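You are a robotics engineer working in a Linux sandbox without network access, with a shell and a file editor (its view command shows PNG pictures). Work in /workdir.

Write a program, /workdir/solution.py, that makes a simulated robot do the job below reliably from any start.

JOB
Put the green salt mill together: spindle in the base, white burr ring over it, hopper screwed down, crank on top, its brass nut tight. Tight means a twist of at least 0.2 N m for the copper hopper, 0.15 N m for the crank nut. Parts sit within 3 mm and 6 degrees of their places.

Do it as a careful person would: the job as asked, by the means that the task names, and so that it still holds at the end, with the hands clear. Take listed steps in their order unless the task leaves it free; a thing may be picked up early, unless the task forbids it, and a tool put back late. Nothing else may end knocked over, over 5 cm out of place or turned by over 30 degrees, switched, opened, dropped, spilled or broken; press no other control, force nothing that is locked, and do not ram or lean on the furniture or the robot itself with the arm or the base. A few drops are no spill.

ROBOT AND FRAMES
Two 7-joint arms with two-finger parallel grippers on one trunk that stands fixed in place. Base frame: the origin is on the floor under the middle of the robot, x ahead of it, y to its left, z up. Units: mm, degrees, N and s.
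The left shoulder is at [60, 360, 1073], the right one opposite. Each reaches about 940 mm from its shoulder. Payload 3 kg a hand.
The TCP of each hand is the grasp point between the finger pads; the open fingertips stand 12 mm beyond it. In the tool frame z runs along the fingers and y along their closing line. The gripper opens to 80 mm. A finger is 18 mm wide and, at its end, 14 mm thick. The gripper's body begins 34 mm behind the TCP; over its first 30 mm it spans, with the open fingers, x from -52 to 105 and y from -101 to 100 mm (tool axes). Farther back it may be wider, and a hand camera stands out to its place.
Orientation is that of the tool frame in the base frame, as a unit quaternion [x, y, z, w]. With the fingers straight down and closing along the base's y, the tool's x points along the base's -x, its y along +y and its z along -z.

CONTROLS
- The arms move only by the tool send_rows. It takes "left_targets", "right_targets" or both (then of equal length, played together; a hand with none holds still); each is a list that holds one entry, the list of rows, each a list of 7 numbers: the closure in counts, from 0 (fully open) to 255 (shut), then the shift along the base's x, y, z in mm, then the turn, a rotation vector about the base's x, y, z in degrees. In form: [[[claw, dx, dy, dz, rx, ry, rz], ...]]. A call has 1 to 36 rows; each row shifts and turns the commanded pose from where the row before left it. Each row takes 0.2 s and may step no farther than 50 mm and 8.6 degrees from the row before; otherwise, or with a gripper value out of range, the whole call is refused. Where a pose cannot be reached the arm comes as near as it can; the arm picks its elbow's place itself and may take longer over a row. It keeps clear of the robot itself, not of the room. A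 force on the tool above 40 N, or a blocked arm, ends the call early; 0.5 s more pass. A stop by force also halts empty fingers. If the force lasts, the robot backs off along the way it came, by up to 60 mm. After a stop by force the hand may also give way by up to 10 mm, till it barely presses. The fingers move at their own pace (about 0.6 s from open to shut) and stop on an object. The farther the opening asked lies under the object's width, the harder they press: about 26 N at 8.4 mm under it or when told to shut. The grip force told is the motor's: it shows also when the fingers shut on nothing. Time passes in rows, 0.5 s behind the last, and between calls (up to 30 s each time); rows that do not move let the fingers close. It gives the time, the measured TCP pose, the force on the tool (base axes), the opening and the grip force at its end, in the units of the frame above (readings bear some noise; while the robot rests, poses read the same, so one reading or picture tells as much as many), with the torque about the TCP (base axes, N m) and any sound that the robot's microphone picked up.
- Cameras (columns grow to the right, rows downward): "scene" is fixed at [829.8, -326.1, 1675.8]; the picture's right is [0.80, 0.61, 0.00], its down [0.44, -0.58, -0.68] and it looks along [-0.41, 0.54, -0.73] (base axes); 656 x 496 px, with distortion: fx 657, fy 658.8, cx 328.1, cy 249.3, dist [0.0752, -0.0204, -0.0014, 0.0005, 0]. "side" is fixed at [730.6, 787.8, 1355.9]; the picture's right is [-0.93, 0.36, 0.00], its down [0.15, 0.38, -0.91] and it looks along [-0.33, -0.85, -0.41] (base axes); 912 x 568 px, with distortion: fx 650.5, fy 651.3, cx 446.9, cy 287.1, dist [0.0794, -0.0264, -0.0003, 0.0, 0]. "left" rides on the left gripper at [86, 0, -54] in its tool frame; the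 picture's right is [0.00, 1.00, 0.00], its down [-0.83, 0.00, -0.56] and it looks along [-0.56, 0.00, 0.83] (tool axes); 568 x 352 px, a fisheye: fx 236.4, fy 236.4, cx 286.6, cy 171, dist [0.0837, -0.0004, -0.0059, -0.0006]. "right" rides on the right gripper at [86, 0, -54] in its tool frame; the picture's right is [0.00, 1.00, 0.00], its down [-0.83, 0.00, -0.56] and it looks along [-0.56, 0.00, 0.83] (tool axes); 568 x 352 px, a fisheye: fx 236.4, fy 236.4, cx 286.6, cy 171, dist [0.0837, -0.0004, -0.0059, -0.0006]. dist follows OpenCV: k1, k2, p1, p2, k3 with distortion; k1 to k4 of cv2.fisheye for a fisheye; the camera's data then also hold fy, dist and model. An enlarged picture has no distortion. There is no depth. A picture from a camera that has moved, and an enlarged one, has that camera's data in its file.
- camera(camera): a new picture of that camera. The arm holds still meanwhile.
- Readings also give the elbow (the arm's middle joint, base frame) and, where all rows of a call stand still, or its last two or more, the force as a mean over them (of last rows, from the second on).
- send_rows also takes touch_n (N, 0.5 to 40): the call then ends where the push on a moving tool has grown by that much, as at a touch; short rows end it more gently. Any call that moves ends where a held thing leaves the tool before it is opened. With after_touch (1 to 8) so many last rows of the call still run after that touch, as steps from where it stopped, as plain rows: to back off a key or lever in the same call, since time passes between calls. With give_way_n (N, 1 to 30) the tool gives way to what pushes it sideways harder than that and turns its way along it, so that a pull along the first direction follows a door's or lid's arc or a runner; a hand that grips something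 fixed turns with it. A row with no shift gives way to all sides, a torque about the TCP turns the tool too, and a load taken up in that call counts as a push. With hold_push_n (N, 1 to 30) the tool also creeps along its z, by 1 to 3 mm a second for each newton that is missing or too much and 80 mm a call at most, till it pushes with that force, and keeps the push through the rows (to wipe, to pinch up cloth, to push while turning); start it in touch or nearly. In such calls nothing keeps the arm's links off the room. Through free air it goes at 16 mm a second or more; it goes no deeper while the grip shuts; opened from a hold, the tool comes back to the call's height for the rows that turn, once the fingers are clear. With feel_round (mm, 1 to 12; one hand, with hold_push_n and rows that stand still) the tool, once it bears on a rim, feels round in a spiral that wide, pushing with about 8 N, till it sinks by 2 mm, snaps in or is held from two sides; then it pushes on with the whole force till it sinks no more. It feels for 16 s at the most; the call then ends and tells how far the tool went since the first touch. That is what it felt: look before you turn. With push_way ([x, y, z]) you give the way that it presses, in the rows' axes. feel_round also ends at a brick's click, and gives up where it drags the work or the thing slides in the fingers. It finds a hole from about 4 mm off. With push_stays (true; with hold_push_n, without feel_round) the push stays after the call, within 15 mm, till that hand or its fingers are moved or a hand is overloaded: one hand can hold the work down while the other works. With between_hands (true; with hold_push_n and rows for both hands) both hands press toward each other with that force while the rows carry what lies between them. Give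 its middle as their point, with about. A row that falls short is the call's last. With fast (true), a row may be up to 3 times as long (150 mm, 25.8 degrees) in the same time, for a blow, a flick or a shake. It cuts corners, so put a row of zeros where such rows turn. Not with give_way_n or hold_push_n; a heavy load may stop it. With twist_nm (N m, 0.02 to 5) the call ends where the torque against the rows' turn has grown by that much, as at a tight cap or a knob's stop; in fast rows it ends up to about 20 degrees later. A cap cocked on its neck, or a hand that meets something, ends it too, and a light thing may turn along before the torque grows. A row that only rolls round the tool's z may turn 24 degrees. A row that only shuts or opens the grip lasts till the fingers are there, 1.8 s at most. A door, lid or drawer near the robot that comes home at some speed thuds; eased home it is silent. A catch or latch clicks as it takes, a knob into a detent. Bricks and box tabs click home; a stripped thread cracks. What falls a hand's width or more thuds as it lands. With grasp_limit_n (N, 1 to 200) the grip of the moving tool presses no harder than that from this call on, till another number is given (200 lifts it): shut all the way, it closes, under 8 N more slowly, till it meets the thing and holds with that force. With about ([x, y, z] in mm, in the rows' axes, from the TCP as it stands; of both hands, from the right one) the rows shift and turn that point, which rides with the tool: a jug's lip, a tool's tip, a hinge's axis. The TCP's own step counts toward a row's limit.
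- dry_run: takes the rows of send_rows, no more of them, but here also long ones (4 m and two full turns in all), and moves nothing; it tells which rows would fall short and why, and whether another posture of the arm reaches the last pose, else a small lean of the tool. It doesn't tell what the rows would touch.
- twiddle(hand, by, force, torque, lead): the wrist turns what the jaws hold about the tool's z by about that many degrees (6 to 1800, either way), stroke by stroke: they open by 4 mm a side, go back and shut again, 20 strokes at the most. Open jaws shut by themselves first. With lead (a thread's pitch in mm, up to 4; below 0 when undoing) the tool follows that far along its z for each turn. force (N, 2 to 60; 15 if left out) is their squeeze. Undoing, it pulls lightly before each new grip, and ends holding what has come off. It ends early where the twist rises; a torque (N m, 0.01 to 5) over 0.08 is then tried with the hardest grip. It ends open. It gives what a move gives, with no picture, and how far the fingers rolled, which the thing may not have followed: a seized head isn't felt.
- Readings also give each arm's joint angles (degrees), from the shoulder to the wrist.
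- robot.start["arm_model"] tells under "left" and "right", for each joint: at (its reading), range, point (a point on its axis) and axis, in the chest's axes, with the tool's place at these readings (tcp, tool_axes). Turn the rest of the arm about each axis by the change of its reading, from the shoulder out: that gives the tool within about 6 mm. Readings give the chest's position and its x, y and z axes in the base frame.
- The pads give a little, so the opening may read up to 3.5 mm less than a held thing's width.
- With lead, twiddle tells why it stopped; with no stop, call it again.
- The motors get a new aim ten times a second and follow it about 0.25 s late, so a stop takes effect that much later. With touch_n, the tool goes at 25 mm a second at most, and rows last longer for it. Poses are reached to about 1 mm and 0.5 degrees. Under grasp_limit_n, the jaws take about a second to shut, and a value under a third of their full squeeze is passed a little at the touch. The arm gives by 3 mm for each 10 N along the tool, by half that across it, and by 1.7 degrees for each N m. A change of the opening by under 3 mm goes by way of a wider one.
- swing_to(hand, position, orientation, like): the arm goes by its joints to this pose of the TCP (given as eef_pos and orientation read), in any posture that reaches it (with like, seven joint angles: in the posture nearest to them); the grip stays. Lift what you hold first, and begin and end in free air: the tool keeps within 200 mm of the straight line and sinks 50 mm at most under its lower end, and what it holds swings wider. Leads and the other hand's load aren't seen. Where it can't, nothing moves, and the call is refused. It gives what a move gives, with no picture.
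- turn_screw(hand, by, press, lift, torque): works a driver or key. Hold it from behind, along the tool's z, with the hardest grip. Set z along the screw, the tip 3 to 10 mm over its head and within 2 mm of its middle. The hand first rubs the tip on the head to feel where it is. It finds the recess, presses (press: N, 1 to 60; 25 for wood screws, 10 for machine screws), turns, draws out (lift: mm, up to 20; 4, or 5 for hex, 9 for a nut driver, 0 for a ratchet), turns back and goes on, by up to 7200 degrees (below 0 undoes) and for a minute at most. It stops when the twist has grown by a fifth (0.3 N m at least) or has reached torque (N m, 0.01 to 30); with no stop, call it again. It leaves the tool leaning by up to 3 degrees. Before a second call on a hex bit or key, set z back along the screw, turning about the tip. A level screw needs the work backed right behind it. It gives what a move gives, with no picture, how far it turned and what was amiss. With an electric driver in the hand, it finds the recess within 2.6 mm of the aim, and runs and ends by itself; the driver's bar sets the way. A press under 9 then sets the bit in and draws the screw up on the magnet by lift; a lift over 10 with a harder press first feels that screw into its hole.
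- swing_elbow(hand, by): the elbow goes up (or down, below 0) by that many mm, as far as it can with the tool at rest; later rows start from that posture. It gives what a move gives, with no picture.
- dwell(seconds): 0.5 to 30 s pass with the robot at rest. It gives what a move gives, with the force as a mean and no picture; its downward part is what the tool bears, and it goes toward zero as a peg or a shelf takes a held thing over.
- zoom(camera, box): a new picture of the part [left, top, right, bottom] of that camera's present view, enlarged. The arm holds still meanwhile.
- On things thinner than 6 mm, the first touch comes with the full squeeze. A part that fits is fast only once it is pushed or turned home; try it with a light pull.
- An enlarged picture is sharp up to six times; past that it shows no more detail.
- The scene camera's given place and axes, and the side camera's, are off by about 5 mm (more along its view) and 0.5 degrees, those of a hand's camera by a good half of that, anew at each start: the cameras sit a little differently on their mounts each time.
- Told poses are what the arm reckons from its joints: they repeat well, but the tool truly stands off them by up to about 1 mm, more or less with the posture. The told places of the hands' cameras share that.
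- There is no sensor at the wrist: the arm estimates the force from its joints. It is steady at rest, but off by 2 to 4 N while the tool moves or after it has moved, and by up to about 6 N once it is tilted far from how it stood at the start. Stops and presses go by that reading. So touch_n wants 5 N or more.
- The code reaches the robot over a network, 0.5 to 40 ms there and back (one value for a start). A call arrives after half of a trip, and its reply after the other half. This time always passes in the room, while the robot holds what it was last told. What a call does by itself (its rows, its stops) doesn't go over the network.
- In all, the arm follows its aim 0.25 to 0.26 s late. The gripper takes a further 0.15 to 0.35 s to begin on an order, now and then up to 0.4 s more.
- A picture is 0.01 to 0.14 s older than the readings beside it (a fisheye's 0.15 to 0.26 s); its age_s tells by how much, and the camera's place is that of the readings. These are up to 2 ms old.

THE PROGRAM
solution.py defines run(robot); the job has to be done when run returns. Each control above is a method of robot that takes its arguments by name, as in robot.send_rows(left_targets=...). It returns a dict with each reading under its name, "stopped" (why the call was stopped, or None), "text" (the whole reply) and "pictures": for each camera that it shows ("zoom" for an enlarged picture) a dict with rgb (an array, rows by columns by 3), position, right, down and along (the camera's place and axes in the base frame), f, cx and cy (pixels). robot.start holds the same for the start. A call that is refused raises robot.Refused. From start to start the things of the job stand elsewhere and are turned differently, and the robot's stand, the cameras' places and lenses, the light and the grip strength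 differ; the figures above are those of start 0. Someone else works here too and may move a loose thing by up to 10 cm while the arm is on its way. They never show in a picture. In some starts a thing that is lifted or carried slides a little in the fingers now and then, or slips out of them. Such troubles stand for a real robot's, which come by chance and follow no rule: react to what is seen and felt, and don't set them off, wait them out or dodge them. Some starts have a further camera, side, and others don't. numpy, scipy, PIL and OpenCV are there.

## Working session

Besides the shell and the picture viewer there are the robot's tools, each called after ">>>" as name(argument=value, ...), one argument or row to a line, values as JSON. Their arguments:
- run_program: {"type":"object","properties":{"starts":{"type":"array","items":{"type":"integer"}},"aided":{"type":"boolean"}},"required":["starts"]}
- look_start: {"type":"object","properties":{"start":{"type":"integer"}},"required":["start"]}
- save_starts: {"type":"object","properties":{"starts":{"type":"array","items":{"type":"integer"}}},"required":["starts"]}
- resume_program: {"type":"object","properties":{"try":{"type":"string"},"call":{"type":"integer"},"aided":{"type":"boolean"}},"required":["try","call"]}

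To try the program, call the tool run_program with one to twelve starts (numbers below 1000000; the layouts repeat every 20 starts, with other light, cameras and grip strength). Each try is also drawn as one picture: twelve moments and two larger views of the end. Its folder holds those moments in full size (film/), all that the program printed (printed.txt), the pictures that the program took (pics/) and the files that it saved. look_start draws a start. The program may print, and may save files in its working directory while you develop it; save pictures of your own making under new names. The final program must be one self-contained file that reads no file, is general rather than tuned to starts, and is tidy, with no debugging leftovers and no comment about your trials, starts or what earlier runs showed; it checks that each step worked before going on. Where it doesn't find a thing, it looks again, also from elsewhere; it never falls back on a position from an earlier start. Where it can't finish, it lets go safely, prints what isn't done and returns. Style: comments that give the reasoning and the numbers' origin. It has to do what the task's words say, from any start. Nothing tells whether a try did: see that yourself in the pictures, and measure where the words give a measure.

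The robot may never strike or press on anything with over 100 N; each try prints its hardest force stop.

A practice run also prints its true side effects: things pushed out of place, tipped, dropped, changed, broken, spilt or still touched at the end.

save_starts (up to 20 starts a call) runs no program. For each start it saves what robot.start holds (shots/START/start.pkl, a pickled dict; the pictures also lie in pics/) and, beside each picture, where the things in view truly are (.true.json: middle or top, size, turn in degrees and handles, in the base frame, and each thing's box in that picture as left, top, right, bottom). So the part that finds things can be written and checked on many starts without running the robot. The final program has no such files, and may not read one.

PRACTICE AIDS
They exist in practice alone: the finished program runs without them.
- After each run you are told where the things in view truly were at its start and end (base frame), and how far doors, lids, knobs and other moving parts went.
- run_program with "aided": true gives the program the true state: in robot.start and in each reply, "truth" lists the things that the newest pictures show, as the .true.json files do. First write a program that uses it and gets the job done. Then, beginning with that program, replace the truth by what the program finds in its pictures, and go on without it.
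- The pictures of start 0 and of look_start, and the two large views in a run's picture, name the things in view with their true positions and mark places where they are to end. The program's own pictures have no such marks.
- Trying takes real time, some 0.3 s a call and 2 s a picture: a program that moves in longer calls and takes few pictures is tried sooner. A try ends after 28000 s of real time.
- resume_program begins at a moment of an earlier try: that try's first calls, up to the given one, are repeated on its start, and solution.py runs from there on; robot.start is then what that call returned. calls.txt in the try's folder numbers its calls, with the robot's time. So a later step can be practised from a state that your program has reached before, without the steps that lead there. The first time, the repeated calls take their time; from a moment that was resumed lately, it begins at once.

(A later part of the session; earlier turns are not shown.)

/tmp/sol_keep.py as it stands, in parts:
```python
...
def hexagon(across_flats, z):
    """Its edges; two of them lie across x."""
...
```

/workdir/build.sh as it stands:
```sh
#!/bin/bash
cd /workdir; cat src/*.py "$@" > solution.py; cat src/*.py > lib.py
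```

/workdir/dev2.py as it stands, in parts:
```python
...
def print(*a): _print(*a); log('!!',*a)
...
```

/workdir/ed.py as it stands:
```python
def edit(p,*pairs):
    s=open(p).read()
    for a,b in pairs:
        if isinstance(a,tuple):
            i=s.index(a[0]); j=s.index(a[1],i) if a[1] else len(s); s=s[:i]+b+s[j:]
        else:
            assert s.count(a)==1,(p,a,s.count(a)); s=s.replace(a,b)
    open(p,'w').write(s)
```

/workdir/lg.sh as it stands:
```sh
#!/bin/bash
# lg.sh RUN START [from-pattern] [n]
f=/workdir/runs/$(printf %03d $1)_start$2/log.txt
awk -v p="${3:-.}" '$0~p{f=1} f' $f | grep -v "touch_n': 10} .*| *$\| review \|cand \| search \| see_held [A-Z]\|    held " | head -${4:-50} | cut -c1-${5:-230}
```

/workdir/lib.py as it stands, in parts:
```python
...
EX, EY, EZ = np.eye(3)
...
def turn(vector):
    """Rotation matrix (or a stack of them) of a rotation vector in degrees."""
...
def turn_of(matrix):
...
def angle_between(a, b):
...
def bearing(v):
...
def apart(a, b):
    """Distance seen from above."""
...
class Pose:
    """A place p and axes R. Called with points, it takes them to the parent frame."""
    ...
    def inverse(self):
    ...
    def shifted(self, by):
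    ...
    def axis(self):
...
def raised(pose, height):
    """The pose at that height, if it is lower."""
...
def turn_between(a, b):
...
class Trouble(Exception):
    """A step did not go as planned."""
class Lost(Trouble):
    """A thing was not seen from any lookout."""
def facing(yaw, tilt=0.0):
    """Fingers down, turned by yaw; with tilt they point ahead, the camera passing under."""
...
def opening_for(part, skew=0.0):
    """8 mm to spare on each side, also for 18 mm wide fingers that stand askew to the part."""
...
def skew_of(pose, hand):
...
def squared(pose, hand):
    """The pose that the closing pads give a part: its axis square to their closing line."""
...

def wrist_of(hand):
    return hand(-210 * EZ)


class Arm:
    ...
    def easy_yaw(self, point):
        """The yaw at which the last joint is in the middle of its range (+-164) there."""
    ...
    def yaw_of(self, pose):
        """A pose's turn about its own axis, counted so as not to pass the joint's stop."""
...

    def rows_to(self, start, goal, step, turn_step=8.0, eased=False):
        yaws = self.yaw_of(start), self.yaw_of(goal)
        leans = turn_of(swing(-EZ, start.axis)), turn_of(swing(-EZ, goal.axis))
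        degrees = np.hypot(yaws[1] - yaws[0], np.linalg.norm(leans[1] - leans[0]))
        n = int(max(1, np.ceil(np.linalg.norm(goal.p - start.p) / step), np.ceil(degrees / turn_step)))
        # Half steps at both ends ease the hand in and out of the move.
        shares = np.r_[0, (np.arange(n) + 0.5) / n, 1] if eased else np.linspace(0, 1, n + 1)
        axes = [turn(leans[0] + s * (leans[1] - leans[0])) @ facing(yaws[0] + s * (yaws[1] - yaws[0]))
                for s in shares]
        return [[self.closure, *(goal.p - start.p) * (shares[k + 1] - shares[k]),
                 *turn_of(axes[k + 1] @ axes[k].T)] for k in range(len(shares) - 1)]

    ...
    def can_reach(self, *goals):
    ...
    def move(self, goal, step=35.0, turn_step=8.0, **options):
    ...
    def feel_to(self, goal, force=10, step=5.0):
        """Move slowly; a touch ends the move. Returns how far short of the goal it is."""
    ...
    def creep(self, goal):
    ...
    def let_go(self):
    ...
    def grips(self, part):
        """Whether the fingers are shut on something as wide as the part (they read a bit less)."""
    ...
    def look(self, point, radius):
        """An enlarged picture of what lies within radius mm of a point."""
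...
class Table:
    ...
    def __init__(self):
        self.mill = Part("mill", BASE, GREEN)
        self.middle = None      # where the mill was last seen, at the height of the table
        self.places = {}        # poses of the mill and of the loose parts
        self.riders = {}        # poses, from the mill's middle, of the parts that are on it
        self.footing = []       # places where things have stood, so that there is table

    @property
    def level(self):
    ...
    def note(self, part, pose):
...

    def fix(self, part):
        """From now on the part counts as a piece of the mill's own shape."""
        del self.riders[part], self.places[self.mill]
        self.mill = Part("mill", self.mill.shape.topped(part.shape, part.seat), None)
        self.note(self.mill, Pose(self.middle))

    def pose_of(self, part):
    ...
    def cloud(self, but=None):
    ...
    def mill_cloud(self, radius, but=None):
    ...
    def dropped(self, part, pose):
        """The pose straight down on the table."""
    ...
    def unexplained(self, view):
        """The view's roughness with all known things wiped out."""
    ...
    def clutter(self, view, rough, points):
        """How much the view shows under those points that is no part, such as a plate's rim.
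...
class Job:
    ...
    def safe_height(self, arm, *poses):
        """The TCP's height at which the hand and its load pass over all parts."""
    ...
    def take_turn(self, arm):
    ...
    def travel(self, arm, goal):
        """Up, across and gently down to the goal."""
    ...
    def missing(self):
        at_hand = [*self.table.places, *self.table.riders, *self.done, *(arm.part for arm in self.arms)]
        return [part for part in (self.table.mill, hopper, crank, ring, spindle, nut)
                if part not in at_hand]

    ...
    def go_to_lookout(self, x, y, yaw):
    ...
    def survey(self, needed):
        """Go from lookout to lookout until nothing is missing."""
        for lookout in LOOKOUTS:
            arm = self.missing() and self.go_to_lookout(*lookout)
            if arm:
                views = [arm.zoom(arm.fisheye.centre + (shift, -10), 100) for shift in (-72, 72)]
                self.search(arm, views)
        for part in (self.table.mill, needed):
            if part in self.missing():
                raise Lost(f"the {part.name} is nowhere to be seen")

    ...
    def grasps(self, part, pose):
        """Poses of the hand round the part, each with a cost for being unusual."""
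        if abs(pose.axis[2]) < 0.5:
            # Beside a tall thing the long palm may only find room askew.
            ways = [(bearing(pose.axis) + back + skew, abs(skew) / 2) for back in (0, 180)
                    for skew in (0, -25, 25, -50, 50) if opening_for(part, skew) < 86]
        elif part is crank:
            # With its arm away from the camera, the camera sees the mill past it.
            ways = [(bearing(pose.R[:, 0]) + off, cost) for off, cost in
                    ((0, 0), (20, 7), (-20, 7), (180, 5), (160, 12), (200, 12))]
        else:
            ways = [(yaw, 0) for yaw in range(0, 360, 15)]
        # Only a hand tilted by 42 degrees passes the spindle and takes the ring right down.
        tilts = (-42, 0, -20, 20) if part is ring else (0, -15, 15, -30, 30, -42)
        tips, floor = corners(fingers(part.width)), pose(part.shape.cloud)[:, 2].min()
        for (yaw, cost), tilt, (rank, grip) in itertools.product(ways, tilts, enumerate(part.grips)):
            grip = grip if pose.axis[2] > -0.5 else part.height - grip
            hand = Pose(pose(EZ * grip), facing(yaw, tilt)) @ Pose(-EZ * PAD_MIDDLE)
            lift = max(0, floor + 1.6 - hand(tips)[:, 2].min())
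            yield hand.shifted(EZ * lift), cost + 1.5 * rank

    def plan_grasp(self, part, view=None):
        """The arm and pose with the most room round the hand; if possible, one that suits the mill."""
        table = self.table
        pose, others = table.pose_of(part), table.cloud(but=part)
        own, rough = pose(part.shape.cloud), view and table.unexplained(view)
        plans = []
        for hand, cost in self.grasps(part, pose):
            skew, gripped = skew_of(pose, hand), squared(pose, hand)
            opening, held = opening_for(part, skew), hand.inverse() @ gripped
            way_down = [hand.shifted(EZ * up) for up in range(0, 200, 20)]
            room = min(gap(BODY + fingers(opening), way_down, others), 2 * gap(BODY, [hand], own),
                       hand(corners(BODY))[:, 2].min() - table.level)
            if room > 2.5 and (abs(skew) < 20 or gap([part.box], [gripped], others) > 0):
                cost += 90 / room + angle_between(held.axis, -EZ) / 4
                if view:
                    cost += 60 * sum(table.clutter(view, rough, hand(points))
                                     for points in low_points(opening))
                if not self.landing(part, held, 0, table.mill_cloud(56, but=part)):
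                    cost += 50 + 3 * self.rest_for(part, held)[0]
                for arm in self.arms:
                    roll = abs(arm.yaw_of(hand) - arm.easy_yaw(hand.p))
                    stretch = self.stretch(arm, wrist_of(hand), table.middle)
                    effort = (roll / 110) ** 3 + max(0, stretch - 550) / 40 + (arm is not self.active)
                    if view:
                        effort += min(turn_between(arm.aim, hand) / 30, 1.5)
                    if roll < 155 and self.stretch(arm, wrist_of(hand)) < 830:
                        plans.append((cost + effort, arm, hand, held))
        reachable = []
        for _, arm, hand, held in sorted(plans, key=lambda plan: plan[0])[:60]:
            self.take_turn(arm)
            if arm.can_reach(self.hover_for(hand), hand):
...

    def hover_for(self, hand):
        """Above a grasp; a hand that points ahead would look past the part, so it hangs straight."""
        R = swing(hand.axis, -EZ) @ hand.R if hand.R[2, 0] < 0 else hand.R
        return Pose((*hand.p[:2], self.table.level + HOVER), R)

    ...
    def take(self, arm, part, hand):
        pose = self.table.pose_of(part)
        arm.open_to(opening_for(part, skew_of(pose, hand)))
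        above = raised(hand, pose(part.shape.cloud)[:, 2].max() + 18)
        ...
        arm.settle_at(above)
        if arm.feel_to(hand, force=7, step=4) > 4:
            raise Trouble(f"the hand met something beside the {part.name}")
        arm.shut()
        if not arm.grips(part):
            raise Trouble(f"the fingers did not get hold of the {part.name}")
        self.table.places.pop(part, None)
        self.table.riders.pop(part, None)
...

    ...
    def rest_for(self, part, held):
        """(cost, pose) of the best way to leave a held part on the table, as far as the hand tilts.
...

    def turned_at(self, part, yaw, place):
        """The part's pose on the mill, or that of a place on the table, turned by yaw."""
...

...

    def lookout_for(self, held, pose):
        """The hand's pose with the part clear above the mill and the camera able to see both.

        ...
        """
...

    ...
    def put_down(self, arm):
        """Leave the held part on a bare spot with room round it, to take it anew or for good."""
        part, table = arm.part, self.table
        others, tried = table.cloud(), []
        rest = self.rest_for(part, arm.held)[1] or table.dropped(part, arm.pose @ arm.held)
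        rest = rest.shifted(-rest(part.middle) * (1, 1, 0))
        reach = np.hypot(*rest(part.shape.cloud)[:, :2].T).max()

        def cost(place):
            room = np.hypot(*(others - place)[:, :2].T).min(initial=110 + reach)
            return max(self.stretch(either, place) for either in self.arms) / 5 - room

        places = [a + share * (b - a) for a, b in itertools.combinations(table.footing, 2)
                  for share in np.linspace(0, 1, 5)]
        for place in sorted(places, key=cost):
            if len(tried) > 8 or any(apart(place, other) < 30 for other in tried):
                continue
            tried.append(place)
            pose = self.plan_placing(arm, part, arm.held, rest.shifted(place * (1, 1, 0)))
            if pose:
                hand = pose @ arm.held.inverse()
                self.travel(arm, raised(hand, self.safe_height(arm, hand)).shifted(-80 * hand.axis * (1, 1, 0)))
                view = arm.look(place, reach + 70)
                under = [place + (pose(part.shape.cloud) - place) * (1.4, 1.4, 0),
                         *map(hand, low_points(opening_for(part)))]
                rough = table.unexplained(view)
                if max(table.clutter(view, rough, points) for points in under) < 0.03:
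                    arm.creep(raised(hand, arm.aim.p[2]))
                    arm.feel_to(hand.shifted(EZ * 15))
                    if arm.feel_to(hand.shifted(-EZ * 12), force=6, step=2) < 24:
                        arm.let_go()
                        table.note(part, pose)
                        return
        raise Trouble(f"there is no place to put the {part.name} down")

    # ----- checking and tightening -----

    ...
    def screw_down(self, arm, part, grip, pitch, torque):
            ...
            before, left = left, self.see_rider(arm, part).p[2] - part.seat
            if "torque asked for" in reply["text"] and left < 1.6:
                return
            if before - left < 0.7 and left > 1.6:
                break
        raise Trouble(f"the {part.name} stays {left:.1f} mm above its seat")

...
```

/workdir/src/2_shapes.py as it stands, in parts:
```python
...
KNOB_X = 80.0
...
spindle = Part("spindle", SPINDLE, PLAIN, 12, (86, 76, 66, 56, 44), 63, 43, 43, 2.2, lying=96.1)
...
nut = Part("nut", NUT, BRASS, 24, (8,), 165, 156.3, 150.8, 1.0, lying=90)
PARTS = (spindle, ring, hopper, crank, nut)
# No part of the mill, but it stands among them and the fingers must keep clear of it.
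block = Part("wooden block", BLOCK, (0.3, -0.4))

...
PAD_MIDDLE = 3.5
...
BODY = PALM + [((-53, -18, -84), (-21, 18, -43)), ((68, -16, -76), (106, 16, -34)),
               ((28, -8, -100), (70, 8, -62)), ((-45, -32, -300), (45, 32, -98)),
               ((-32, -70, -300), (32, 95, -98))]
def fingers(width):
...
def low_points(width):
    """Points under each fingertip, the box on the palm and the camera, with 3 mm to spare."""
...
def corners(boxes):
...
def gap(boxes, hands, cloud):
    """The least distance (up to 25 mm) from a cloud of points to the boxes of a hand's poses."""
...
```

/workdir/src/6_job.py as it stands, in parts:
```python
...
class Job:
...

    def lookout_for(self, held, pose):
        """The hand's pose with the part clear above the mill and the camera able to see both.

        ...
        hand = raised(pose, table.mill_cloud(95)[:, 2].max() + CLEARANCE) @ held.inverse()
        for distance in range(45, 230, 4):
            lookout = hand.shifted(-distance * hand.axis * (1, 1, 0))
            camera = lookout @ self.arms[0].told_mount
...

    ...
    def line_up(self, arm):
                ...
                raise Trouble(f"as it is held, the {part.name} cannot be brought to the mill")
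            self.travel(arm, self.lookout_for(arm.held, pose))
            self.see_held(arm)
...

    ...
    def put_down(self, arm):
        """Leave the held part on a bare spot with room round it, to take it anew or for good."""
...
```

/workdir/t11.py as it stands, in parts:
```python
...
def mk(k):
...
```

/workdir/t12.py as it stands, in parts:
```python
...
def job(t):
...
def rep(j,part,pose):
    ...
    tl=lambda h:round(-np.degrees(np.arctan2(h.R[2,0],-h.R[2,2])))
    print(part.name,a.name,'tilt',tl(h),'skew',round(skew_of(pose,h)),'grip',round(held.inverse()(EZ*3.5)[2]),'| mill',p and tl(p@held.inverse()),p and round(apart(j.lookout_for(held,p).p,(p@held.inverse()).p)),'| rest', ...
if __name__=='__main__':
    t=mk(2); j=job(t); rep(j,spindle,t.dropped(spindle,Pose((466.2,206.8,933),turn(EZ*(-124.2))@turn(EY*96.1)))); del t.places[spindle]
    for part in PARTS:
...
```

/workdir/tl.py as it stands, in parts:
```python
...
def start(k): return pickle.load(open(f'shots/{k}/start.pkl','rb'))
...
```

```bash
cd /workdir; python3 - <<'E'
from ed import edit
edit('src/2_shapes.py',("BLOCK, (0.3, -0.4))","BLOCK, (0.24, -0.34))"))
edit('src/4_arm.py',
(('''        degrees = np.hypot(yaws[1]''','''        return [[self.closure, *(goal.p'''),'''
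        def axes_at(shares):
            return [turn(leans[0] + s * (leans[1] - leans[0])) @ facing(yaws[0] + s * (yaws[1] - yaws[0]))
                    for s in shares]

        probes = axes_at(np.linspace(0, 1, 9))
        degrees = 8 * max(np.linalg.norm(turn_of(b @ a.T)) for a, b in zip(probes, probes[1:]))
        n = int(max(1, np.ceil(np.linalg.norm(goal.p - start.p) / step), np.ceil(degrees / turn_step)))
        # Half steps at both ends ease the hand in and out of the move.
        shares = np.r_[0, (np.arange(n) + 0.5) / n, 1] if eased else np.linspace(0, 1, n + 1)
        axes = axes_at(shares)
'''),
('''def wrist_of(hand):
''','''def room_for(hand, opening, cloud):
    """The least gap between a cloud of points and a hand on its way straight down to that pose."""
    return gap(BODY + fingers(opening), [hand.shifted(EZ * up) for up in range(0, 200, 20)], cloud)


def wrist_of(hand):
'''),
('''    def rows_to(self, start''','''    def effort(self, hand):
        """A cost that grows towards the last joint's stop and the end of the arm's reach."""
        roll = abs(self.yaw_of(hand) - self.easy_yaw(hand.p))
        stretch = apart(self.shoulder, wrist_of(hand))
        return (roll / 100) ** 3 + max(0, stretch - 550) / 40 if roll < 155 and stretch < 830 else np.inf

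    def rows_to(self, start'''))
edit('src/5_table.py',
('''        self.footing = []       # places where things have stood, so that there is table
''','''        self.footing = []       # places where things have stood, so that there is table
        self.bumps = []         # poses of the hand in which a grasp has failed
'''),
('''    def fix(self, part):''','''    def known_ground(self):
        """Places 25 mm apart among those where things have stood."""
        hull = cv2.convexHull(np.array(self.footing, np.float32)[:, :2])
        places = [self.middle + (x, y, 0) for x, y in itertools.product(range(-300, 301, 25), repeat=2)]
        return [place for place in places if cv2.pointPolygonTest(hull, place[:2].tolist(), True) > -5]

    def fix(self, part):'''))
edit('src/6_job.py',
("for part in (self.table.mill, hopper, crank, ring, spindle, nut)","for part in (self.table.mill, hopper, block, crank, ring, spindle, nut)"),
('''        """Go from lookout to lookout until nothing is missing."""''','''        """Go from lookout to lookout until no part of the mill is missing."""'''),
("arm = self.missing() and self.go_to_lookout(*lookout)","arm = {*self.missing()} - {block} and self.go_to_lookout(*lookout)"),
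(('''        if abs(pose.axis[2]) < 0.5:
            # Beside''','''    def hover_for'''),'''        ways = [(yaw, 0) for yaw in range(0, 360, 15)]
        if abs(pose.axis[2]) < 0.5:
            # Beside a tall thing the long palm may only find room askew.
            ways = [(bearing(pose.axis) + back + skew, abs(skew) / 2) for back in (0, 180)
                    for skew in (0, -25, 25, -50, 50) if opening_for(part, skew) < 86]
        holds = [(EZ * (grip if pose.axis[2] > -0.5 else part.height - grip), yaw, cost + 1.5 * rank)
                 for rank, grip in enumerate(part.grips) for yaw, cost in ways]
        if part is crank:
            # With its arm away from the camera, the camera sees the mill past it.
            # By its knob it is only taken to a better place.
            holds = [(EZ * part.grips[0], bearing(pose.R[:, 0]) + off, cost) for off, cost in
                     ((0, 0), (20, 7), (-20, 7), (180, 5), (160, 12), (200, 12))]
            holds += [((KNOB_X, 0, 29), yaw, cost) for yaw, cost in ways]
        # Only a hand tilted by 42 degrees passes the spindle and takes the ring right down.
        tilts = (-42, 0, -20, 20) if part is ring else (0, -15, 15, -30, 30, -42)
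        tips, floor = corners(fingers(part.width)), pose(part.shape.cloud)[:, 2].min()
        for (grip, yaw, cost), tilt in itertools.product(holds, tilts):
            hand = Pose(pose(grip), facing(yaw, tilt)) @ Pose(-EZ * PAD_MIDDLE)
            yield hand.shifted(EZ * max(0, floor + 1.6 - hand(tips)[:, 2].min())), cost

    def plan_grasp(self, part, view=None):
        """The arm and pose with the most room round the hand; if possible, one that suits the mill."""
        table = self.table
        pose, others = table.pose_of(part), table.cloud(but=part)
        own, rough = pose(part.shape.cloud), view and table.unexplained(view)
        plans = []
        for hand, cost in self.grasps(part, pose):
            skew, gripped = skew_of(pose, hand), squared(pose, hand)
            opening, held = opening_for(part, skew), hand.inverse() @ gripped
            room = min(room_for(hand, opening, others), 2 * gap(BODY, [hand], own),
                       hand(corners(BODY))[:, 2].min() - table.level)
            if room < 2.5 or (abs(skew) > 20 and gap([part.box], [gripped], others) == 0):
                continue
            cost += 90 / room + angle_between(held.axis, -EZ) / 4
            cost += 70 * sum(apart(hand.p, bump.p) < 15 and abs(hand.R[:, 1] @ bump.R[:, 1]) > 0.85
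                             for bump in table.bumps)
            if view:
                cost += 60 * sum(table.clutter(view, rough, hand(points)) for points in low_points(opening))
            if not self.landing(part, held, 0, table.mill_cloud(56, but=part)):
                cost += 80 + 2 * self.rest_for(part, held)[0]
            for arm in self.arms:
                effort = arm.effort(hand) + max(0, self.stretch(arm, table.middle) - 550) / 40
                if view:
                    effort += min(turn_between(arm.aim, hand) / 30, 1.5)
                if np.isfinite(effort):
                    plans.append((cost + effort + (arm is not self.active), arm, hand, held))
        reachable = []
        for cost, arm, hand, held in sorted(plans, key=lambda plan: plan[0])[:60]:
            if len(reachable) > 12 or (reachable and cost > reachable[0][0] + 60):
                break
            self.take_turn(arm)
            if arm.can_reach(self.hover_for(hand), hand):
                if self.plan_placing(arm, part, held):
                    return arm, hand
                reachable.append((cost, arm, hand))
        if not reachable:
            table.places.pop(part, None)
            raise Lost(f"no hand gets at the {part.name}")
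        self.take_turn(reachable[0][1])
        return reachable[0][1:]

'''),
('''        if arm.feel_to(hand, force=7, step=4) > 4:
''','''        if arm.feel_to(hand, force=7, step=4) > 4:
            self.table.bumps.append(hand)
'''),
('''        if not arm.grips(part):
            raise Trouble(f"the fingers did not get hold of the {part.name}")
        self.table.places.pop''','''        if not arm.grips(part):
            raise Trouble(f"the fingers did not get hold of the {part.name}")
        self.table.places.pop'''),
(('''    def turned_at(self''','''    def lookout_for'''),'''    def landing(self, part, held, yaw, others):
        """The part's pose when it bears on the mill, and the room round the hand then; or None."""
        table = self.table
        pose = Pose(table.middle + EZ * part.lands, turn(EZ * yaw))
        hand = pose @ held.inverse()
        if apart(hand.p, pose.p) > 30 or not self.lookout_for(held, pose):
            return None
        if part is hopper and held.axis[0] > 0.7:
            return None     # right under the camera, it would hide the mill
        if part is ring:
            # The fingers stop at the pocket's rim; by then the ring must be well inside it.
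            short = max(0, table.level + 69.5 - hand(corners(fingers(part.width)))[:, 2].min())
            pose, hand = pose.shifted(EZ * short), hand.shifted(EZ * short)
            if short > 10.5:
                return None
        room = min(gap(BODY, [hand.shifted(EZ * up) for up in range(0, 100, 20)], others),
                   hand(corners(BODY))[:, 2].min() - table.level - 20)
        return (pose, room) if room > 1.5 else None

    def plan_placing(self, arm, part, held):
        """How the part is best turned on the mill, given its pose in the hand."""
        plans, others = [], self.table.cloud(but=part)
        for yaw in range(0, 360, 15):
            hand = Pose(self.table.middle, turn(EZ * yaw)) @ held.inverse()
            roll = abs(arm.yaw_of(hand) - arm.easy_yaw(hand.p))
            # The crank turns by up to 30 degrees more to suit the hexagon.
            landing = roll < (120 if part is crank else 155) and self.landing(part, held, yaw, others)
            if landing:
                pose, room = landing
                cost = 30 / room + (roll / 70) ** 2 + max(0, self.stretch(arm, wrist_of(hand)) - 620) / 50
                if part is crank and nut in self.table.places:
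                    # The knob must not stand over the hand's way to the nut.
                    cost += max(0, 220 - apart(pose(EX * KNOB_X), self.table.places[nut].p)) / 10
                plans.append((cost, pose))
        for _, pose in sorted(plans, key=lambda plan: plan[0])[:10]:
            if arm.can_reach(self.lookout_for(held, pose), pose @ held.inverse()):
                return pose
        return None

'''),
(('''        """Leave the held part on a bare spot''','''    # ----- checking and tightening'''),'''        """Leave the held part on a bare spot with room round it, to take it anew or for good."""
        part, table = arm.part, self.table
        others, opening = table.cloud(), opening_for(part)
        rest = self.rest_for(part, arm.held)[1] or table.dropped(part, arm.pose @ arm.held)
        rest = rest.shifted(-rest(part.middle) * (1, 1, 0))
        plans, tried = [], []
        for place, yaw in itertools.product(table.known_ground(), range(0, 360, 30)):
            pose = Pose(place * (1, 1, 0), turn(EZ * yaw)) @ rest
            hand = pose @ arm.held.inverse()
            room = np.isfinite(arm.effort(hand)) and gap([part.box], [pose], others)
            room = room > 5 and min(room, room_for(hand, opening, others))
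            if room > 5:
                next_time = room_for(next(self.grasps(part, pose))[0], opening, others)
                plans.append((200 / room + 100 / (1 + next_time) + arm.effort(hand), place, pose, hand))
        for _, place, pose, hand in sorted(plans, key=lambda plan: plan[0])[:200]:
            lookout = raised(hand, self.safe_height(arm, hand)).shifted(-80 * hand.axis * (1, 1, 0))
            if len(tried) > 5 or any(apart(place, other) < 40 for other in tried) \\
                    or not arm.can_reach(lookout, hand):
                continue
            tried.append(place)
            self.travel(arm, lookout)
            view = arm.look(place, part.radius + 70)
            under = [place + (pose(part.shape.cloud) - place) * (1.3, 1.3, 0), *map(hand, low_points(opening))]
            rough = table.unexplained(view)
            if max(table.clutter(view, rough, points) for points in under) < 0.06:
                arm.creep(raised(hand, arm.aim.p[2]))
                # It may hang lower than it did, so any touch near the table will do.
                if arm.feel_to(hand.shifted(-EZ * 10), force=8, step=3) < 35:
                    table.note(part, table.dropped(part, arm.pose @ arm.held))
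                    arm.let_go()
                    return
        raise Trouble(f"there is no place to put the {part.name} down")

'''),
('''            if "torque asked for" in reply["text"] and left < 1.6:
                return
            if before - left < 0.7 and left > 1.6:
                break
''','''            # A whole call takes it down by 3 mm or more; its height is seen to about 1 mm.
            stuck = before - left < 1
            if left < 2.5 and (stuck or "torque asked for" in reply["text"] or "too hard" in reply["text"]):
                return
            if stuck:
                break
'''))
edit('t12.py',("t=mk(2); j=job(t);","t=mk(2); t.note(block,Pose((507,230,918),turn(EZ*-6))); j=job(t);"))
E
./build.sh dev2.py; python3 -m pyflakes lib.py; python3 t12.py; grep -h "twiddle" runs/03*/log.txt | sed 's/.*| //' | sed 's/[0-9.]\+/N/g' | sort | uniq -c
```

```text
spindle left tilt -30 skew 0 grip 44 | mill None None | rest 25 (96, -30) 1.4s
spindle left tilt 0 skew 0 grip 86 | mill 0 0 | rest 50 (0, 0) 1.3s
spindle left tilt 0 skew 0 grip 86 | mill -96 45 | rest 25 (96, 0) 1.3s
burr ring left tilt -42 skew 0 grip 20 | mill -42 30 | rest 0 (0, -42) 1.0s
burr ring left tilt 20 skew 0 grip 20 | mill -70 42 | rest 13 (13, -57) 0.3s
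burr ring left tilt 20 skew 0 grip 2 | mill None None | rest 38 (103, -57) 1.4s
hopper left tilt 0 skew 0 grip 61 | mill 0 0 | rest 0 (0, 0) 0.3s
hopper left tilt -30 skew 0 grip 61 | mill 60 154 | rest 9 (9, 51) 0.2s
hopper left tilt 30 skew 0 grip 13 | mill None None | rest 25 (90, -60) 1.1s
crank left tilt 0 skew 0 grip 10 | mill 0 0 | rest 0 (0, 0) 0.8s
nut left tilt 0 skew 0 grip 10 | mill 0 0 | rest 0 (0, 0) 0.4s
nut left tilt -30 skew 0 grip 8 | mill 60 39 | rest 25 (90, -30) 0.3s
nut left tilt -42 skew 0 grip 3 | mill None None | rest 49 (114, 24) 1.1s
     20 fingers rolled: N / strokes: N
      1 fingers rolled: N / strokes: N / stopped: it turns too hard, or the strokes slip, at about N N m
     13 fingers rolled: N / strokes: N / stopped: the twist at the wrist rose to the torque asked for
python3.13: No module named pyflakes
```

```bash
cd /workdir; python3 - <<'E'
from ed import edit
edit('src/6_job.py',('''(stuck or "torque asked for" in reply["text"] or "too hard" in reply["text"])''','''(stuck or "stopped:" in reply["text"])'''))
E
./build.sh dev2.py
```

```text
(no output)
```

>>> run_program(
  starts=[2,17,7,8],
  aided=true,
)

```text
start 2: the program crashed; ended at 87 s after 44 calls; force stops 0; side effects: sm spindle is still touched; picture: runs/039_start2/film.png
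truly, at the start (base frame, mm): salt mill base middle [488.0, 90.0, 953.0], turned -97.0 degrees; burr spindle middle [434.0, 160.0, 928.0], turned -85.0 degrees; burr ring middle [546.0, -53.0, 929.0], turned 55.0 degrees; mill crank middle [426.0, 271.0, 937.0], turned 86.0 degrees; copper hopper middle [457.0, -93.0, 955.0], turned -55.0 degrees; crank nut middle [569.0, 316.0, 926.0], turned -123.0 degrees; spindle block middle [507.0, 230.0, 928.0], turned -96.0 degrees; cooling rack middle [755.0, 440.0, 927.0], turned -90.0 degrees; dinner plate middle [745.0, 80.0, 930.0], turned -90.0 degrees
truly, at the end (base frame, mm): salt mill base middle [488.0, 90.0, 953.0], turned -97.0 degrees; burr spindle middle [435.0, 162.0, 1045.0], turned -74.0 degrees; burr ring middle [546.0, -53.0, 929.0], turned 55.0 degrees; mill crank middle [426.0, 271.0, 937.0], turned 86.0 degrees; copper hopper middle [457.0, -93.0, 955.0], turned -55.0 degrees; crank nut middle [569.0, 316.0, 926.0], turned -123.0 degrees; spindle block middle [507.0, 230.0, 928.0], turned -96.0 degrees; end drawer middle [575.0, 128.0, 770.0], slid to 0.0 (shut 0.0, open 400.0); dinner plate middle [745.0, 80.0, 930.0], turned -90.0 degrees; cooling rack middle [755.0, 440.0, 927.0], turned -90.0 degrees
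truly, parts that move: end drawer slides from 0 (shut) to 400 (open) mm: 0 at the start, 0 to 0 on the way, 0 at the end
spindle: as it is held, the spindle cannot be brought to the mill
Traceback (most recent call last):
  File "solution.py", line 1715, in run
    job.mount(part)
    ~~~~~~~~~^^^^^^
  File "solution.py", line 1788, in g
    log(f"[{self.arms[0].readings['time_s']} cpu {time.process_time():.0f}] {name}",*[x.name for x in a if hasattr(x,'name')]); r=f(self,*a,**k)
                                                                                                                                  ~^^^^^^^^^^^^^
  File "solution.py", line 1679, in mount
    self.put_down(self.active)
    ~~~~~~~~~~~~~^^^^^^^^^^^^^
  File "solution.py", line 1788, in g
    log(f"[{self.arms[0].readings['time_s']} cpu {time.process_time():.0f}] {name}",*[x.name for x in a if hasattr(x,'name')]); r=f(self,*a,**k)
                                                                                                                                  ~^^^^^^^^^^^^^
  File "solution.py", line 1486, in put_down
    for place, yaw in itertools.product(table.known_ground(), range(0, 360, 30)):
                                        ~~~~~~~~~~~~~~~~~~^^
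  File "solution.py", line 930, in known_ground
    hull = cv2.convexHull(np.array(self.footing, np.float32)[:, :2])
cv2.error: OpenCV(4.12.0) /io/opencv/modules/imgproc/src/convhull.cpp:143: error: (-215:Assertion failed) total >= 0 && (depth == CV_32F || depth == CV_32S) in function 'convexHull'

start 17: the program crashed; ended at 408 s after 208 calls; force stops 0; side effects: sm crank is still touched; picture: runs/039_start17/film.png
truly, at the start (base frame, mm): salt mill base middle [507.0, 100.0, 953.0], turned -90.0 degrees; burr spindle middle [445.0, 160.0, 928.0], turned -70.0 degrees; burr ring middle [437.0, 5.0, 929.0], turned 86.0 degrees; mill crank middle [443.0, 291.0, 937.0], turned 126.0 degrees; copper hopper middle [549.0, -33.0, 955.0], turned -34.0 degrees; crank nut middle [416.0, 125.0, 926.0], turned 70.0 degrees; spindle block middle [549.0, 226.0, 928.0], turned -89.0 degrees; cooling rack middle [755.0, 440.0, 927.0], turned -90.0 degrees; dinner plate middle [745.0, 80.0, 930.0], turned -90.0 degrees; kitchen roll middle [945.0, -35.0, 1033.0], turned -90.0 degrees
truly, at the end (base frame, mm): salt mill base middle [507.0, 101.0, 953.0], turned -107.0 degrees; burr spindle middle [507.0, 100.0, 1018.0], turned 7.0 degrees; burr ring middle [507.0, 101.0, 985.0], turned 118.0 degrees; mill crank middle [545.0, 111.0, 1126.0], turned 15.0 degrees; copper hopper middle [507.0, 101.0, 1015.0], turned -112.0 degrees; crank nut middle [416.0, 125.0, 926.0], turned 70.0 degrees; spindle block middle [549.0, 226.0, 928.0], turned -89.0 degrees; dinner plate middle [745.0, 80.0, 930.0], turned -90.0 degrees; end drawer middle [575.0, 128.0, 770.0], slid to 0.0 (shut 0.0, open 400.0)
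truly, parts that move: end drawer slides from 0 (shut) to 400 (open) mm: 0 at the start, 0 to 0 on the way, 0 at the end
crank: the spindle's end cannot be made out
crank: the spindle's end cannot be made out
crank: the spindle's end cannot be made out
Traceback (most recent call last):
  File "solution.py", line 1715, in run
    job.mount(part)
    ~~~~~~~~~^^^^^^
  File "solution.py", line 1788, in g
    log(f"[{self.arms[0].readings['time_s']} cpu {time.process_time():.0f}] {name}",*[x.name for x in a if hasattr(x,'name')]); r=f(self,*a,**k)
                                                                                                                                  ~^^^^^^^^^^^^^
  File "solution.py", line 1679, in mount
    self.put_down(self.active)
    ~~~~~~~~~~~~~^^^^^^^^^^^^^
  File "solution.py", line 1788, in g
    log(f"[{self.arms[0].readings['time_s']} cpu {time.process_time():.0f}] {name}",*[x.name for x in a if hasattr(x,'name')]); r=f(self,*a,**k)
                                                                                                                                  ~^^^^^^^^^^^^^
  File "solution.py", line 1486, in put_down
    for place, yaw in itertools.product(table.known_ground(), range(0, 360, 30)):
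                                        ~~~~~~~~~~~~~~~~~~^^
  File "solution.py", line 930, in known_ground
    hull = cv2.convexHull(np.array(self.footing, np.float32)[:, :2])
cv2.error: OpenCV(4.12.0) /io/opencv/modules/imgproc/src/convhull.cpp:143: error: (-215:Assertion failed) total >= 0 && (depth == CV_32F || depth == CV_32S) in function 'convexHull'

start 7: the program ran to its end; ended at 855 s after 363 calls; force stops 0; side effects: none; picture: runs/039_start7/film.png
truly, at the start (base frame, mm): salt mill base middle [576.0, 70.0, 953.0], turned 89.0 degrees; burr spindle middle [499.0, 178.0, 976.0], turned -60.0 degrees; burr ring middle [471.0, -40.0, 929.0], turned 5.0 degrees; mill crank middle [489.0, 234.0, 937.0], turned 176.0 degrees; copper hopper middle [570.0, -51.0, 955.0], turned 67.0 degrees; crank nut middle [527.0, -126.0, 926.0], turned 50.0 degrees; spindle block middle [597.0, 175.0, 928.0], turned -90.0 degrees; cooling rack middle [805.0, 390.0, 927.0], turned -90.0 degrees; dinner plate middle [795.0, 30.0, 930.0], turned -90.0 degrees
truly, at the end (base frame, mm): salt mill base middle [575.0, 71.0, 953.0], turned 78.0 degrees; burr spindle middle [575.0, 71.0, 1019.0], turned 50.0 degrees; burr ring middle [575.0, 71.0, 985.0], turned -11.0 degrees; mill crank middle [556.0, 107.0, 1077.0], turned 119.0 degrees; copper hopper middle [575.0, 71.0, 1015.0], turned -33.0 degrees; crank nut middle [575.0, 71.0, 1077.0], turned 111.0 degrees
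truly, parts that move: end drawer slides from 0 (shut) to 400 (open) mm: 0 at the start, 0 to 0 on the way, 0 at the end; linen drawer slides from 0 (shut) to 400 (open) mm: 0 at the start, 0 to 0 on the way, 0 at the end
The mill is together.

start 8: the program ran to its end; ended at 837 s after 376 calls; force stops 0; side effects: none; picture: runs/039_start8/film.png
truly, at the start (base frame, mm): salt mill base middle [485.0, 257.0, 953.0], turned 2.0 degrees; burr spindle middle [616.0, 358.0, 976.0], turned 78.0 degrees; burr ring middle [507.0, 15.0, 929.0], turned -31.0 degrees; mill crank middle [504.0, 420.0, 937.0], turned -68.0 degrees; copper hopper middle [597.0, 66.0, 955.0], turned 44.0 degrees; crank nut middle [582.0, 166.0, 926.0], turned 111.0 degrees; spindle block middle [597.0, 275.0, 928.0], turned -90.0 degrees
truly, at the end (base frame, mm): salt mill base middle [484.0, 256.0, 953.0], turned -16.0 degrees; burr spindle middle [484.0, 256.0, 1019.0], turned 116.0 degrees; burr ring middle [484.0, 256.0, 985.0], turned -20.0 degrees; mill crank middle [507.0, 222.0, 1077.0], turned -56.0 degrees; copper hopper middle [484.0, 256.0, 1015.0], turned -32.0 degrees; crank nut middle [484.0, 256.0, 1077.0], turned 94.0 degrees
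truly, parts that move: end drawer slides from 0 (shut) to 400 (open) mm: 0 at the start, 0 to 0 on the way, 0 at the end; linen drawer slides from 0 (shut) to 400 (open) mm: 0 at the start, 0 to 0 on the way, 0 at the end
The mill is together.
```

```bash
cd /workdir; python3 - <<'E'
from ed import edit
edit('src/5_table.py',("np.array(self.footing, np.float32)[:, :2]","np.array([place[:2] for place in self.footing], np.float32)"))
E
./build.sh dev2.py; ./lg.sh 39 17 "mount crank" 24 200; python3 off.py see_spindle_end - 'runs/03*' | cut -c1-150
```

```text
[354.3 cpu 43] mount crank
[354.3 cpu 43] pick crank
[354.3 cpu 43] plan_grasp crank
    -> left [467.8, 258.1, 930.7] yaw -54 tilt -0
[361.4 cpu 46] plan_grasp crank
    -> left [467.2, 258.3, 931.5] yaw -54 tilt -0
    fit#53 see_loose CRANK [467.4, 258.1, 917.6] ax[0.0, 0.0] up yaw126.1 s=0.91 moved [0.2, -0.3, -0.3]
    [381.3] left send_rows {'touch_n': 7} -> [467.9, 257.8, 930.6] yaw -54 tilt 0 w=38.4 gf=0.1 F=[-0.3, 0.5, 1.9] Tz=0.02 | 
    [382.9] left send_rows {'grasp_limit_n': 200} -> [467.9, 257.8, 930.5] yaw -54 tilt 0 w=22.0 gf=30.3 F=[0.7, -0.5, 1.3] Tz=-0.01 | 
[384.0 cpu 47] insert left
[397.1 cpu 47] see_held left
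    truth [('crank', [547.0, 112.0, 1125.0], 15.0, 3)]
  HELD crank true-est [0.8, -0.0, 0.2] true-prior [1.3, 0.1, -1.2] tilt true 3 est 2.5
    fit#58 see_mill MILL [507.4, 100.7, 917.8] ax[0.0, 0.0] up yaw0.0 s=0.71 moved [0.3, -0.5, -0.1]
    fit#59 see_spindle_end SPINDLE_END [507.4, 100.7, 960.8] ax[0.0, 0.0] up yaw0.0 s=0.00 moved [0.0, 0.0, 0.0]
!! crank: the spindle's end cannot be made out
[398.4 cpu 48] recover
[401.0 cpu 48] insert left
[401.7 cpu 48] see_held left
    truth [('crank', [545.0, 110.0, 1126.0], 15.0, 1)]
  HELD crank true-est [0.7, -0.1, -0.5] true-prior [0.7, -0.1, -0.5] tilt true 1 est 0.1
    fit#64 see_mill MILL [507.3, 100.6, 917.7] ax[0.0, 0.0] up yaw0.0 s=0.71 moved [-0.1, -0.0, -0.1]
    fit#65 see_spindle_end SPINDLE_END [507.3, 100.6, 960.7] ax[0.0, 0.0] up yaw0.0 s=0.00 moved [0.0, 0.0, 0.0]
!! crank: the spindle's end cannot be made outTraceback (most recent call last):
  File "/workdir/off.py", line 54, in <module>
    sheet(L,4,450)
    ~~~~~^^^^^^^^^
  File "/workdir/dev.py", line 18, in sheet
    cv2.imwrite(out,np.vstack([np.hstack(ims[k:k+n]) for k in range(0,len(ims),n)]))
                    ~~~~~~~~~^^^^^^^^^^^^^^^^^^^^^^^^^^^^^^^^^^^^^^^^^^^^^^^^^^^^^^
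    return _nx.concatenate(arrs, 0, dtype=dtype, casting=casting)
           ~~~~~~~~~~~~~~~^^^^^^^^^^^^^^^^^^^^^^^^^^^^^^^^^^^^^^^
ValueError: need at least one array to concatenate
```

View /workdir/v/a.png

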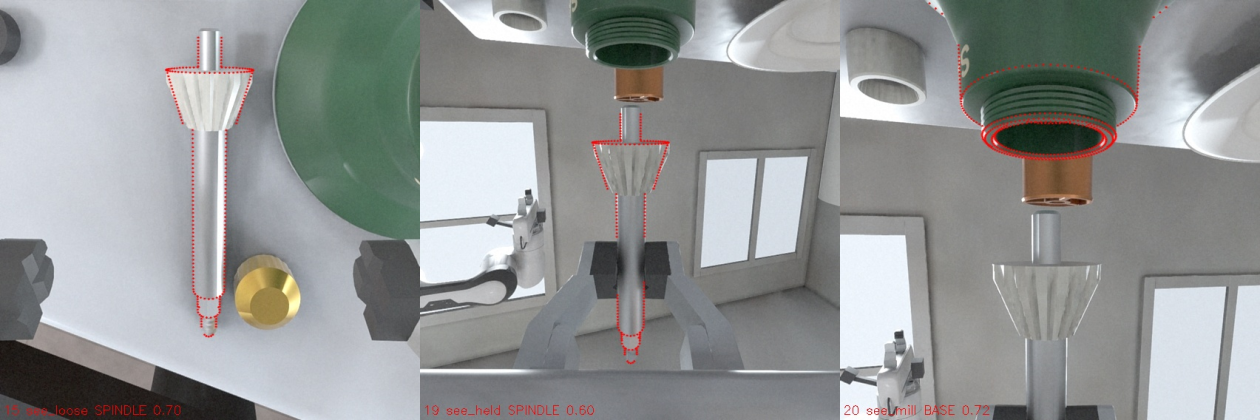

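```bash
cd /workdir; python3 fits.py runs/039_start17 57,58,59 3 380; python3 - <<'E'
from ed import edit
s=open('src/6_job.py').read()
s=s.replace("self.lookout_for(held, pose)","self.lookout_for(part, held, pose)").replace("self.lookout_for(arm.held, pose)","self.lookout_for(part, arm.held, pose)").replace("def lookout_for(self, held, pose)","def lookout_for(self, part, held, pose)")
open('src/6_job.py','w').write(s)
edit('src/6_job.py',('''        for distance in range(45, 230, 4):
''','''        if part is crank and held.R[0, 0] > 0:
            # Its arm lies under the camera, which must look past it at the spindle.
            hand = hand @ Pose(EY * (25 if held.R[1, 0] > -0.15 else -25))
        for distance in range(45, 230, 4):
'''))
edit('t12.py',("j.lookout_for(held,p)","j.lookout_for(part,held,p)"))
E
./build.sh dev2.py; cat > t14.py <<'E'
from t12 import *
class Stop(Exception): pass
def pd(j,part,pose):
    j.table.note(part,pose); a,h=j.plan_grasp(part); del j.table.places[part]
    a.part=part; a.held=h.inverse()@squared(pose,h); got=[]
    a.can_reach=lambda l,hand:got.append(hand) or True
    def tr(*x): raise Stop
    j.travel=tr; t0=time.time()
    try: j.put_down(a)
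    except Stop: pass
    p=got[-1]@a.held; print('put',part.name,np.round(p(part.middle)),round(bearing(p.axis)),f'{time.time()-t0:.1f}s'); a.part=None; rep(j,part,p)
t=mk(2); t.note(block,Pose((507,230,918),turn(EZ*-6))); j=job(t)
pd(j,spindle,t.dropped(spindle,Pose((466.2,206.8,933),turn(EZ*(-124.2))@turn(EY*96.1))))
t=mk(17); t.note(block,Pose((549,226,918))); j=job(t); t.note(spindle,Pose((445,160,918))); del t.places[spindle]
for q in PARTS[:3]:
    t.places.pop(q,None); t.riders[q]=Pose(EZ*q.seat)
    if q in (ring,hopper): t.fix(q)
rep(j,crank,Pose((507.6,198.3,918),turn(EZ*117.7)));pd(j,crank,Pose((507.6,198.3,918),turn(EZ*117.7)))
E
python3 t14.py
```

```text
runs/039_start17 71
put spindle [563. 140. 928.] 150 0.5s
spindle left tilt -15 skew 0 grip 44 | mill None None | rest 25 (96, -15) 1.7s
crank left tilt 0 skew 0 grip 29 | mill None None | rest 0 (0, 0) 1.1s
put crank [432. 250. 937.] 0 1.5s
crank left tilt 0 skew 0 grip 10 | mill 0 0 | rest 0 (0, 0) 0.9s
```

View /workdir/v/a.png

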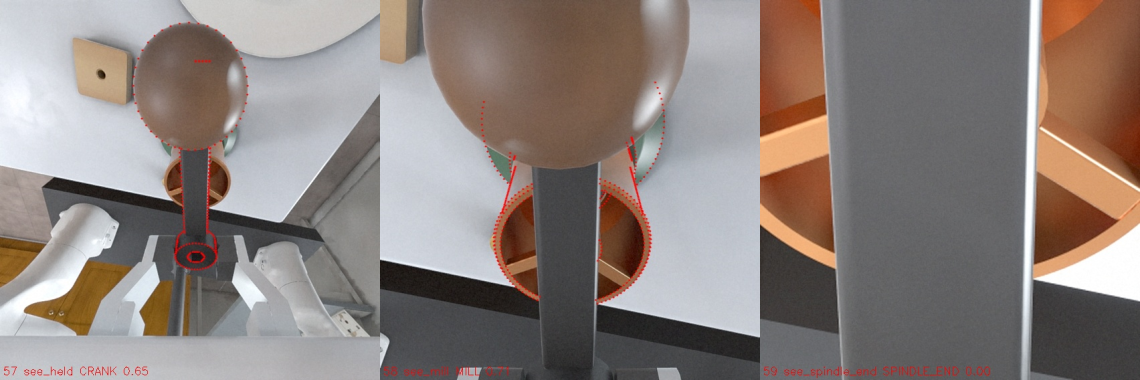

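```bash
cd /workdir; python3 - <<'E'
from ed import edit
edit('src/6_job.py',("((0, 0), (20, 7), (-20, 7), (180, 5), (160, 12), (200, 12))","((0, 0), (20, 7), (-20, 7), (180, 15), (160, 22), (200, 22))"))
E
./build.sh dev2.py; cat > t15.py <<'E'
from t12 import *
t=mk(2); t.note(block,Pose((507,230,918),turn(EZ*-6))); j=job(t); part=spindle
pose=t.dropped(spindle,Pose((466.2,206.8,933),turn(EZ*(-124.2))@turn(EY*96.1)))
t.note(part,pose); a,h=j.plan_grasp(part); del t.places[part]; held=h.inverse()@pose
others=t.cloud(); rest=j.rest_for(part,held)[1]; rest=rest.shifted(-rest(part.middle)*(1,1,0)); R=[]
for place,yaw in itertools.product(t.known_ground(),range(0,360,30)):
    p=Pose(place*(1,1,0),turn(EZ*yaw))@rest; hand=p@held.inverse()
    r=gap([part.box],[p],others)
    if r>3: R.append((round(room_for(next(j.grasps(part,p))[0],28,others)),round(r),round(room_for(hand,28,others)),round(a.effort(hand),1),place[:2],round(bearing(p.axis))))
for r in sorted(R,key=lambda r:-min(r[:3]))[:12]: print(r)
# why no direct grasp
own=pose(part.shape.cloud)
for hand,c in j.grasps(part,pose):
    sk=skew_of(pose,hand); g=squared(pose,hand); hd=hand.inverse()@g
    room=min(room_for(hand,opening_for(part,sk),others),2*gap(BODY,[hand],own),hand(corners(BODY))[:,2].min()-918)
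    if room>1: print(round(sk),round(-np.degrees(np.arcsin(hand.R[2,0]))),round(hd.inverse()(EZ*3.5)[2]),'yaw',round(bearing(-hand.R[:,0])),'room',round(room,1),'box',round(gap([part.box],[g],others),1),'land',bool(j.landing(part,hd,0,t.mill_cloud(56))),[round(x.effort(hand),1) for x in j.arms])
E
python3 t15.py | head -60
```

```text
(5, 11, 2, 2.2, array([563., 190.]), -120)
(16, 5, 0, 0.4, array([438., 165.]), 180)
(0, 5, 15, 1.2, array([438., 165.]), 0)
(0, 4, 0, 3.3, array([463., -35.]), 180)
(0, 3, 0, 3.1, array([463., -35.]), -150)
(0, 4, 0, 1.7, array([463., -35.]), -30)
(0, 4, 0, 0.7, array([463., -35.]), 0)
(3, 3, 0, 0.2, array([463., -35.]), 30)
(0, 4, 0, 3.5, array([463., -35.]), 150)
(0, 17, 0, 2.9, array([463., -10.]), 180)
(0, 5, 0, 2.7, array([463., -10.]), -150)
(0, 4, 0, 3.6, array([463., -10.]), -60)
50 0 86 yaw -174 room 2.3 box 0.0 land False [0.9, 2.2]
50 -15 85 yaw -174 room 1.1 box 0.0 land False [0.9, 1.3]
50 -42 85 yaw -174 room 2.7 box 0.0 land True [0.9, 0.6]
-50 0 86 yaw -74 room 1.0 box 0.0 land False [0.0, inf]
-50 0 86 yaw 6 room 2.3 box 0.0 land True [0.6, 2.4]
-50 15 85 yaw 6 room 1.1 box 0.0 land True [0.6, 1.5]
50 0 86 yaw 106 room 1.0 box 0.0 land True [inf, 1.5]
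-50 0 76 yaw -74 room 2.0 box 0.0 land False [0.0, inf]
-50 15 76 yaw -74 room 4.3 box 0.0 land False [0.0, inf]
50 -15 76 yaw 106 room 4.3 box 0.0 land False [inf, 2.7]
50 -30 75 yaw 106 room 3.4 box 0.0 land False [inf, 3.6]
-50 15 66 yaw -74 room 10.3 box 0.0 land False [0.0, inf]
25 -42 66 yaw 81 room 1.7 box 0.0 land False [3.7, 5.3]
50 -30 66 yaw 106 room 9.2 box 0.0 land False [inf, 3.8]
50 -42 66 yaw 106 room 2.9 box 0.0 land False [inf, 4.5]
-25 0 56 yaw -99 room 5.9 box 0.0 land False [0.0, inf]
-25 15 56 yaw -99 room 4.8 box 0.0 land False [0.0, inf]
-50 0 56 yaw -74 room 1.7 box 0.0 land False [0.0, inf]
-50 15 56 yaw -74 room 15.6 box 0.0 land False [0.0, inf]
25 0 56 yaw 81 room 5.9 box 0.0 land False [3.6, 2.3]
25 -15 56 yaw 81 room 4.8 box 0.0 land False [3.6, 3.5]
25 -30 56 yaw 81 room 4.2 box 0.0 land False [3.6, 4.7]
25 -42 56 yaw 81 room 1.7 box 0.0 land False [3.6, 5.6]
50 -30 56 yaw 106 room 11.7 box 0.0 land False [inf, 4.1]
50 -42 56 yaw 106 room 2.9 box 0.0 land False [inf, 4.7]
-25 0 44 yaw -99 room 13.0 box 0.0 land False [0.0, inf]
-25 15 44 yaw -99 room 11.3 box 0.0 land False [0.0, inf]
-50 0 44 yaw -74 room 5.5 box 0.0 land False [0.0, inf]
-50 15 44 yaw -74 room 5.5 box 0.0 land False [0.0, inf]
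0 -30 44 yaw 56 room 7.5 box 3.3 land False [2.0, 5.3]
25 0 44 yaw 81 room 10.7 box 0.0 land False [3.5, 2.6]
25 -15 44 yaw 81 room 11.8 box 0.0 land False [3.5, 3.8]
25 -30 44 yaw 81 room 10.7 box 0.0 land False [3.5, 5.0]
25 -42 44 yaw 81 room 6.4 box 0.0 land False [3.5, 5.9]
50 -30 44 yaw 106 room 3.0 box 0.0 land False [inf, 4.4]
```

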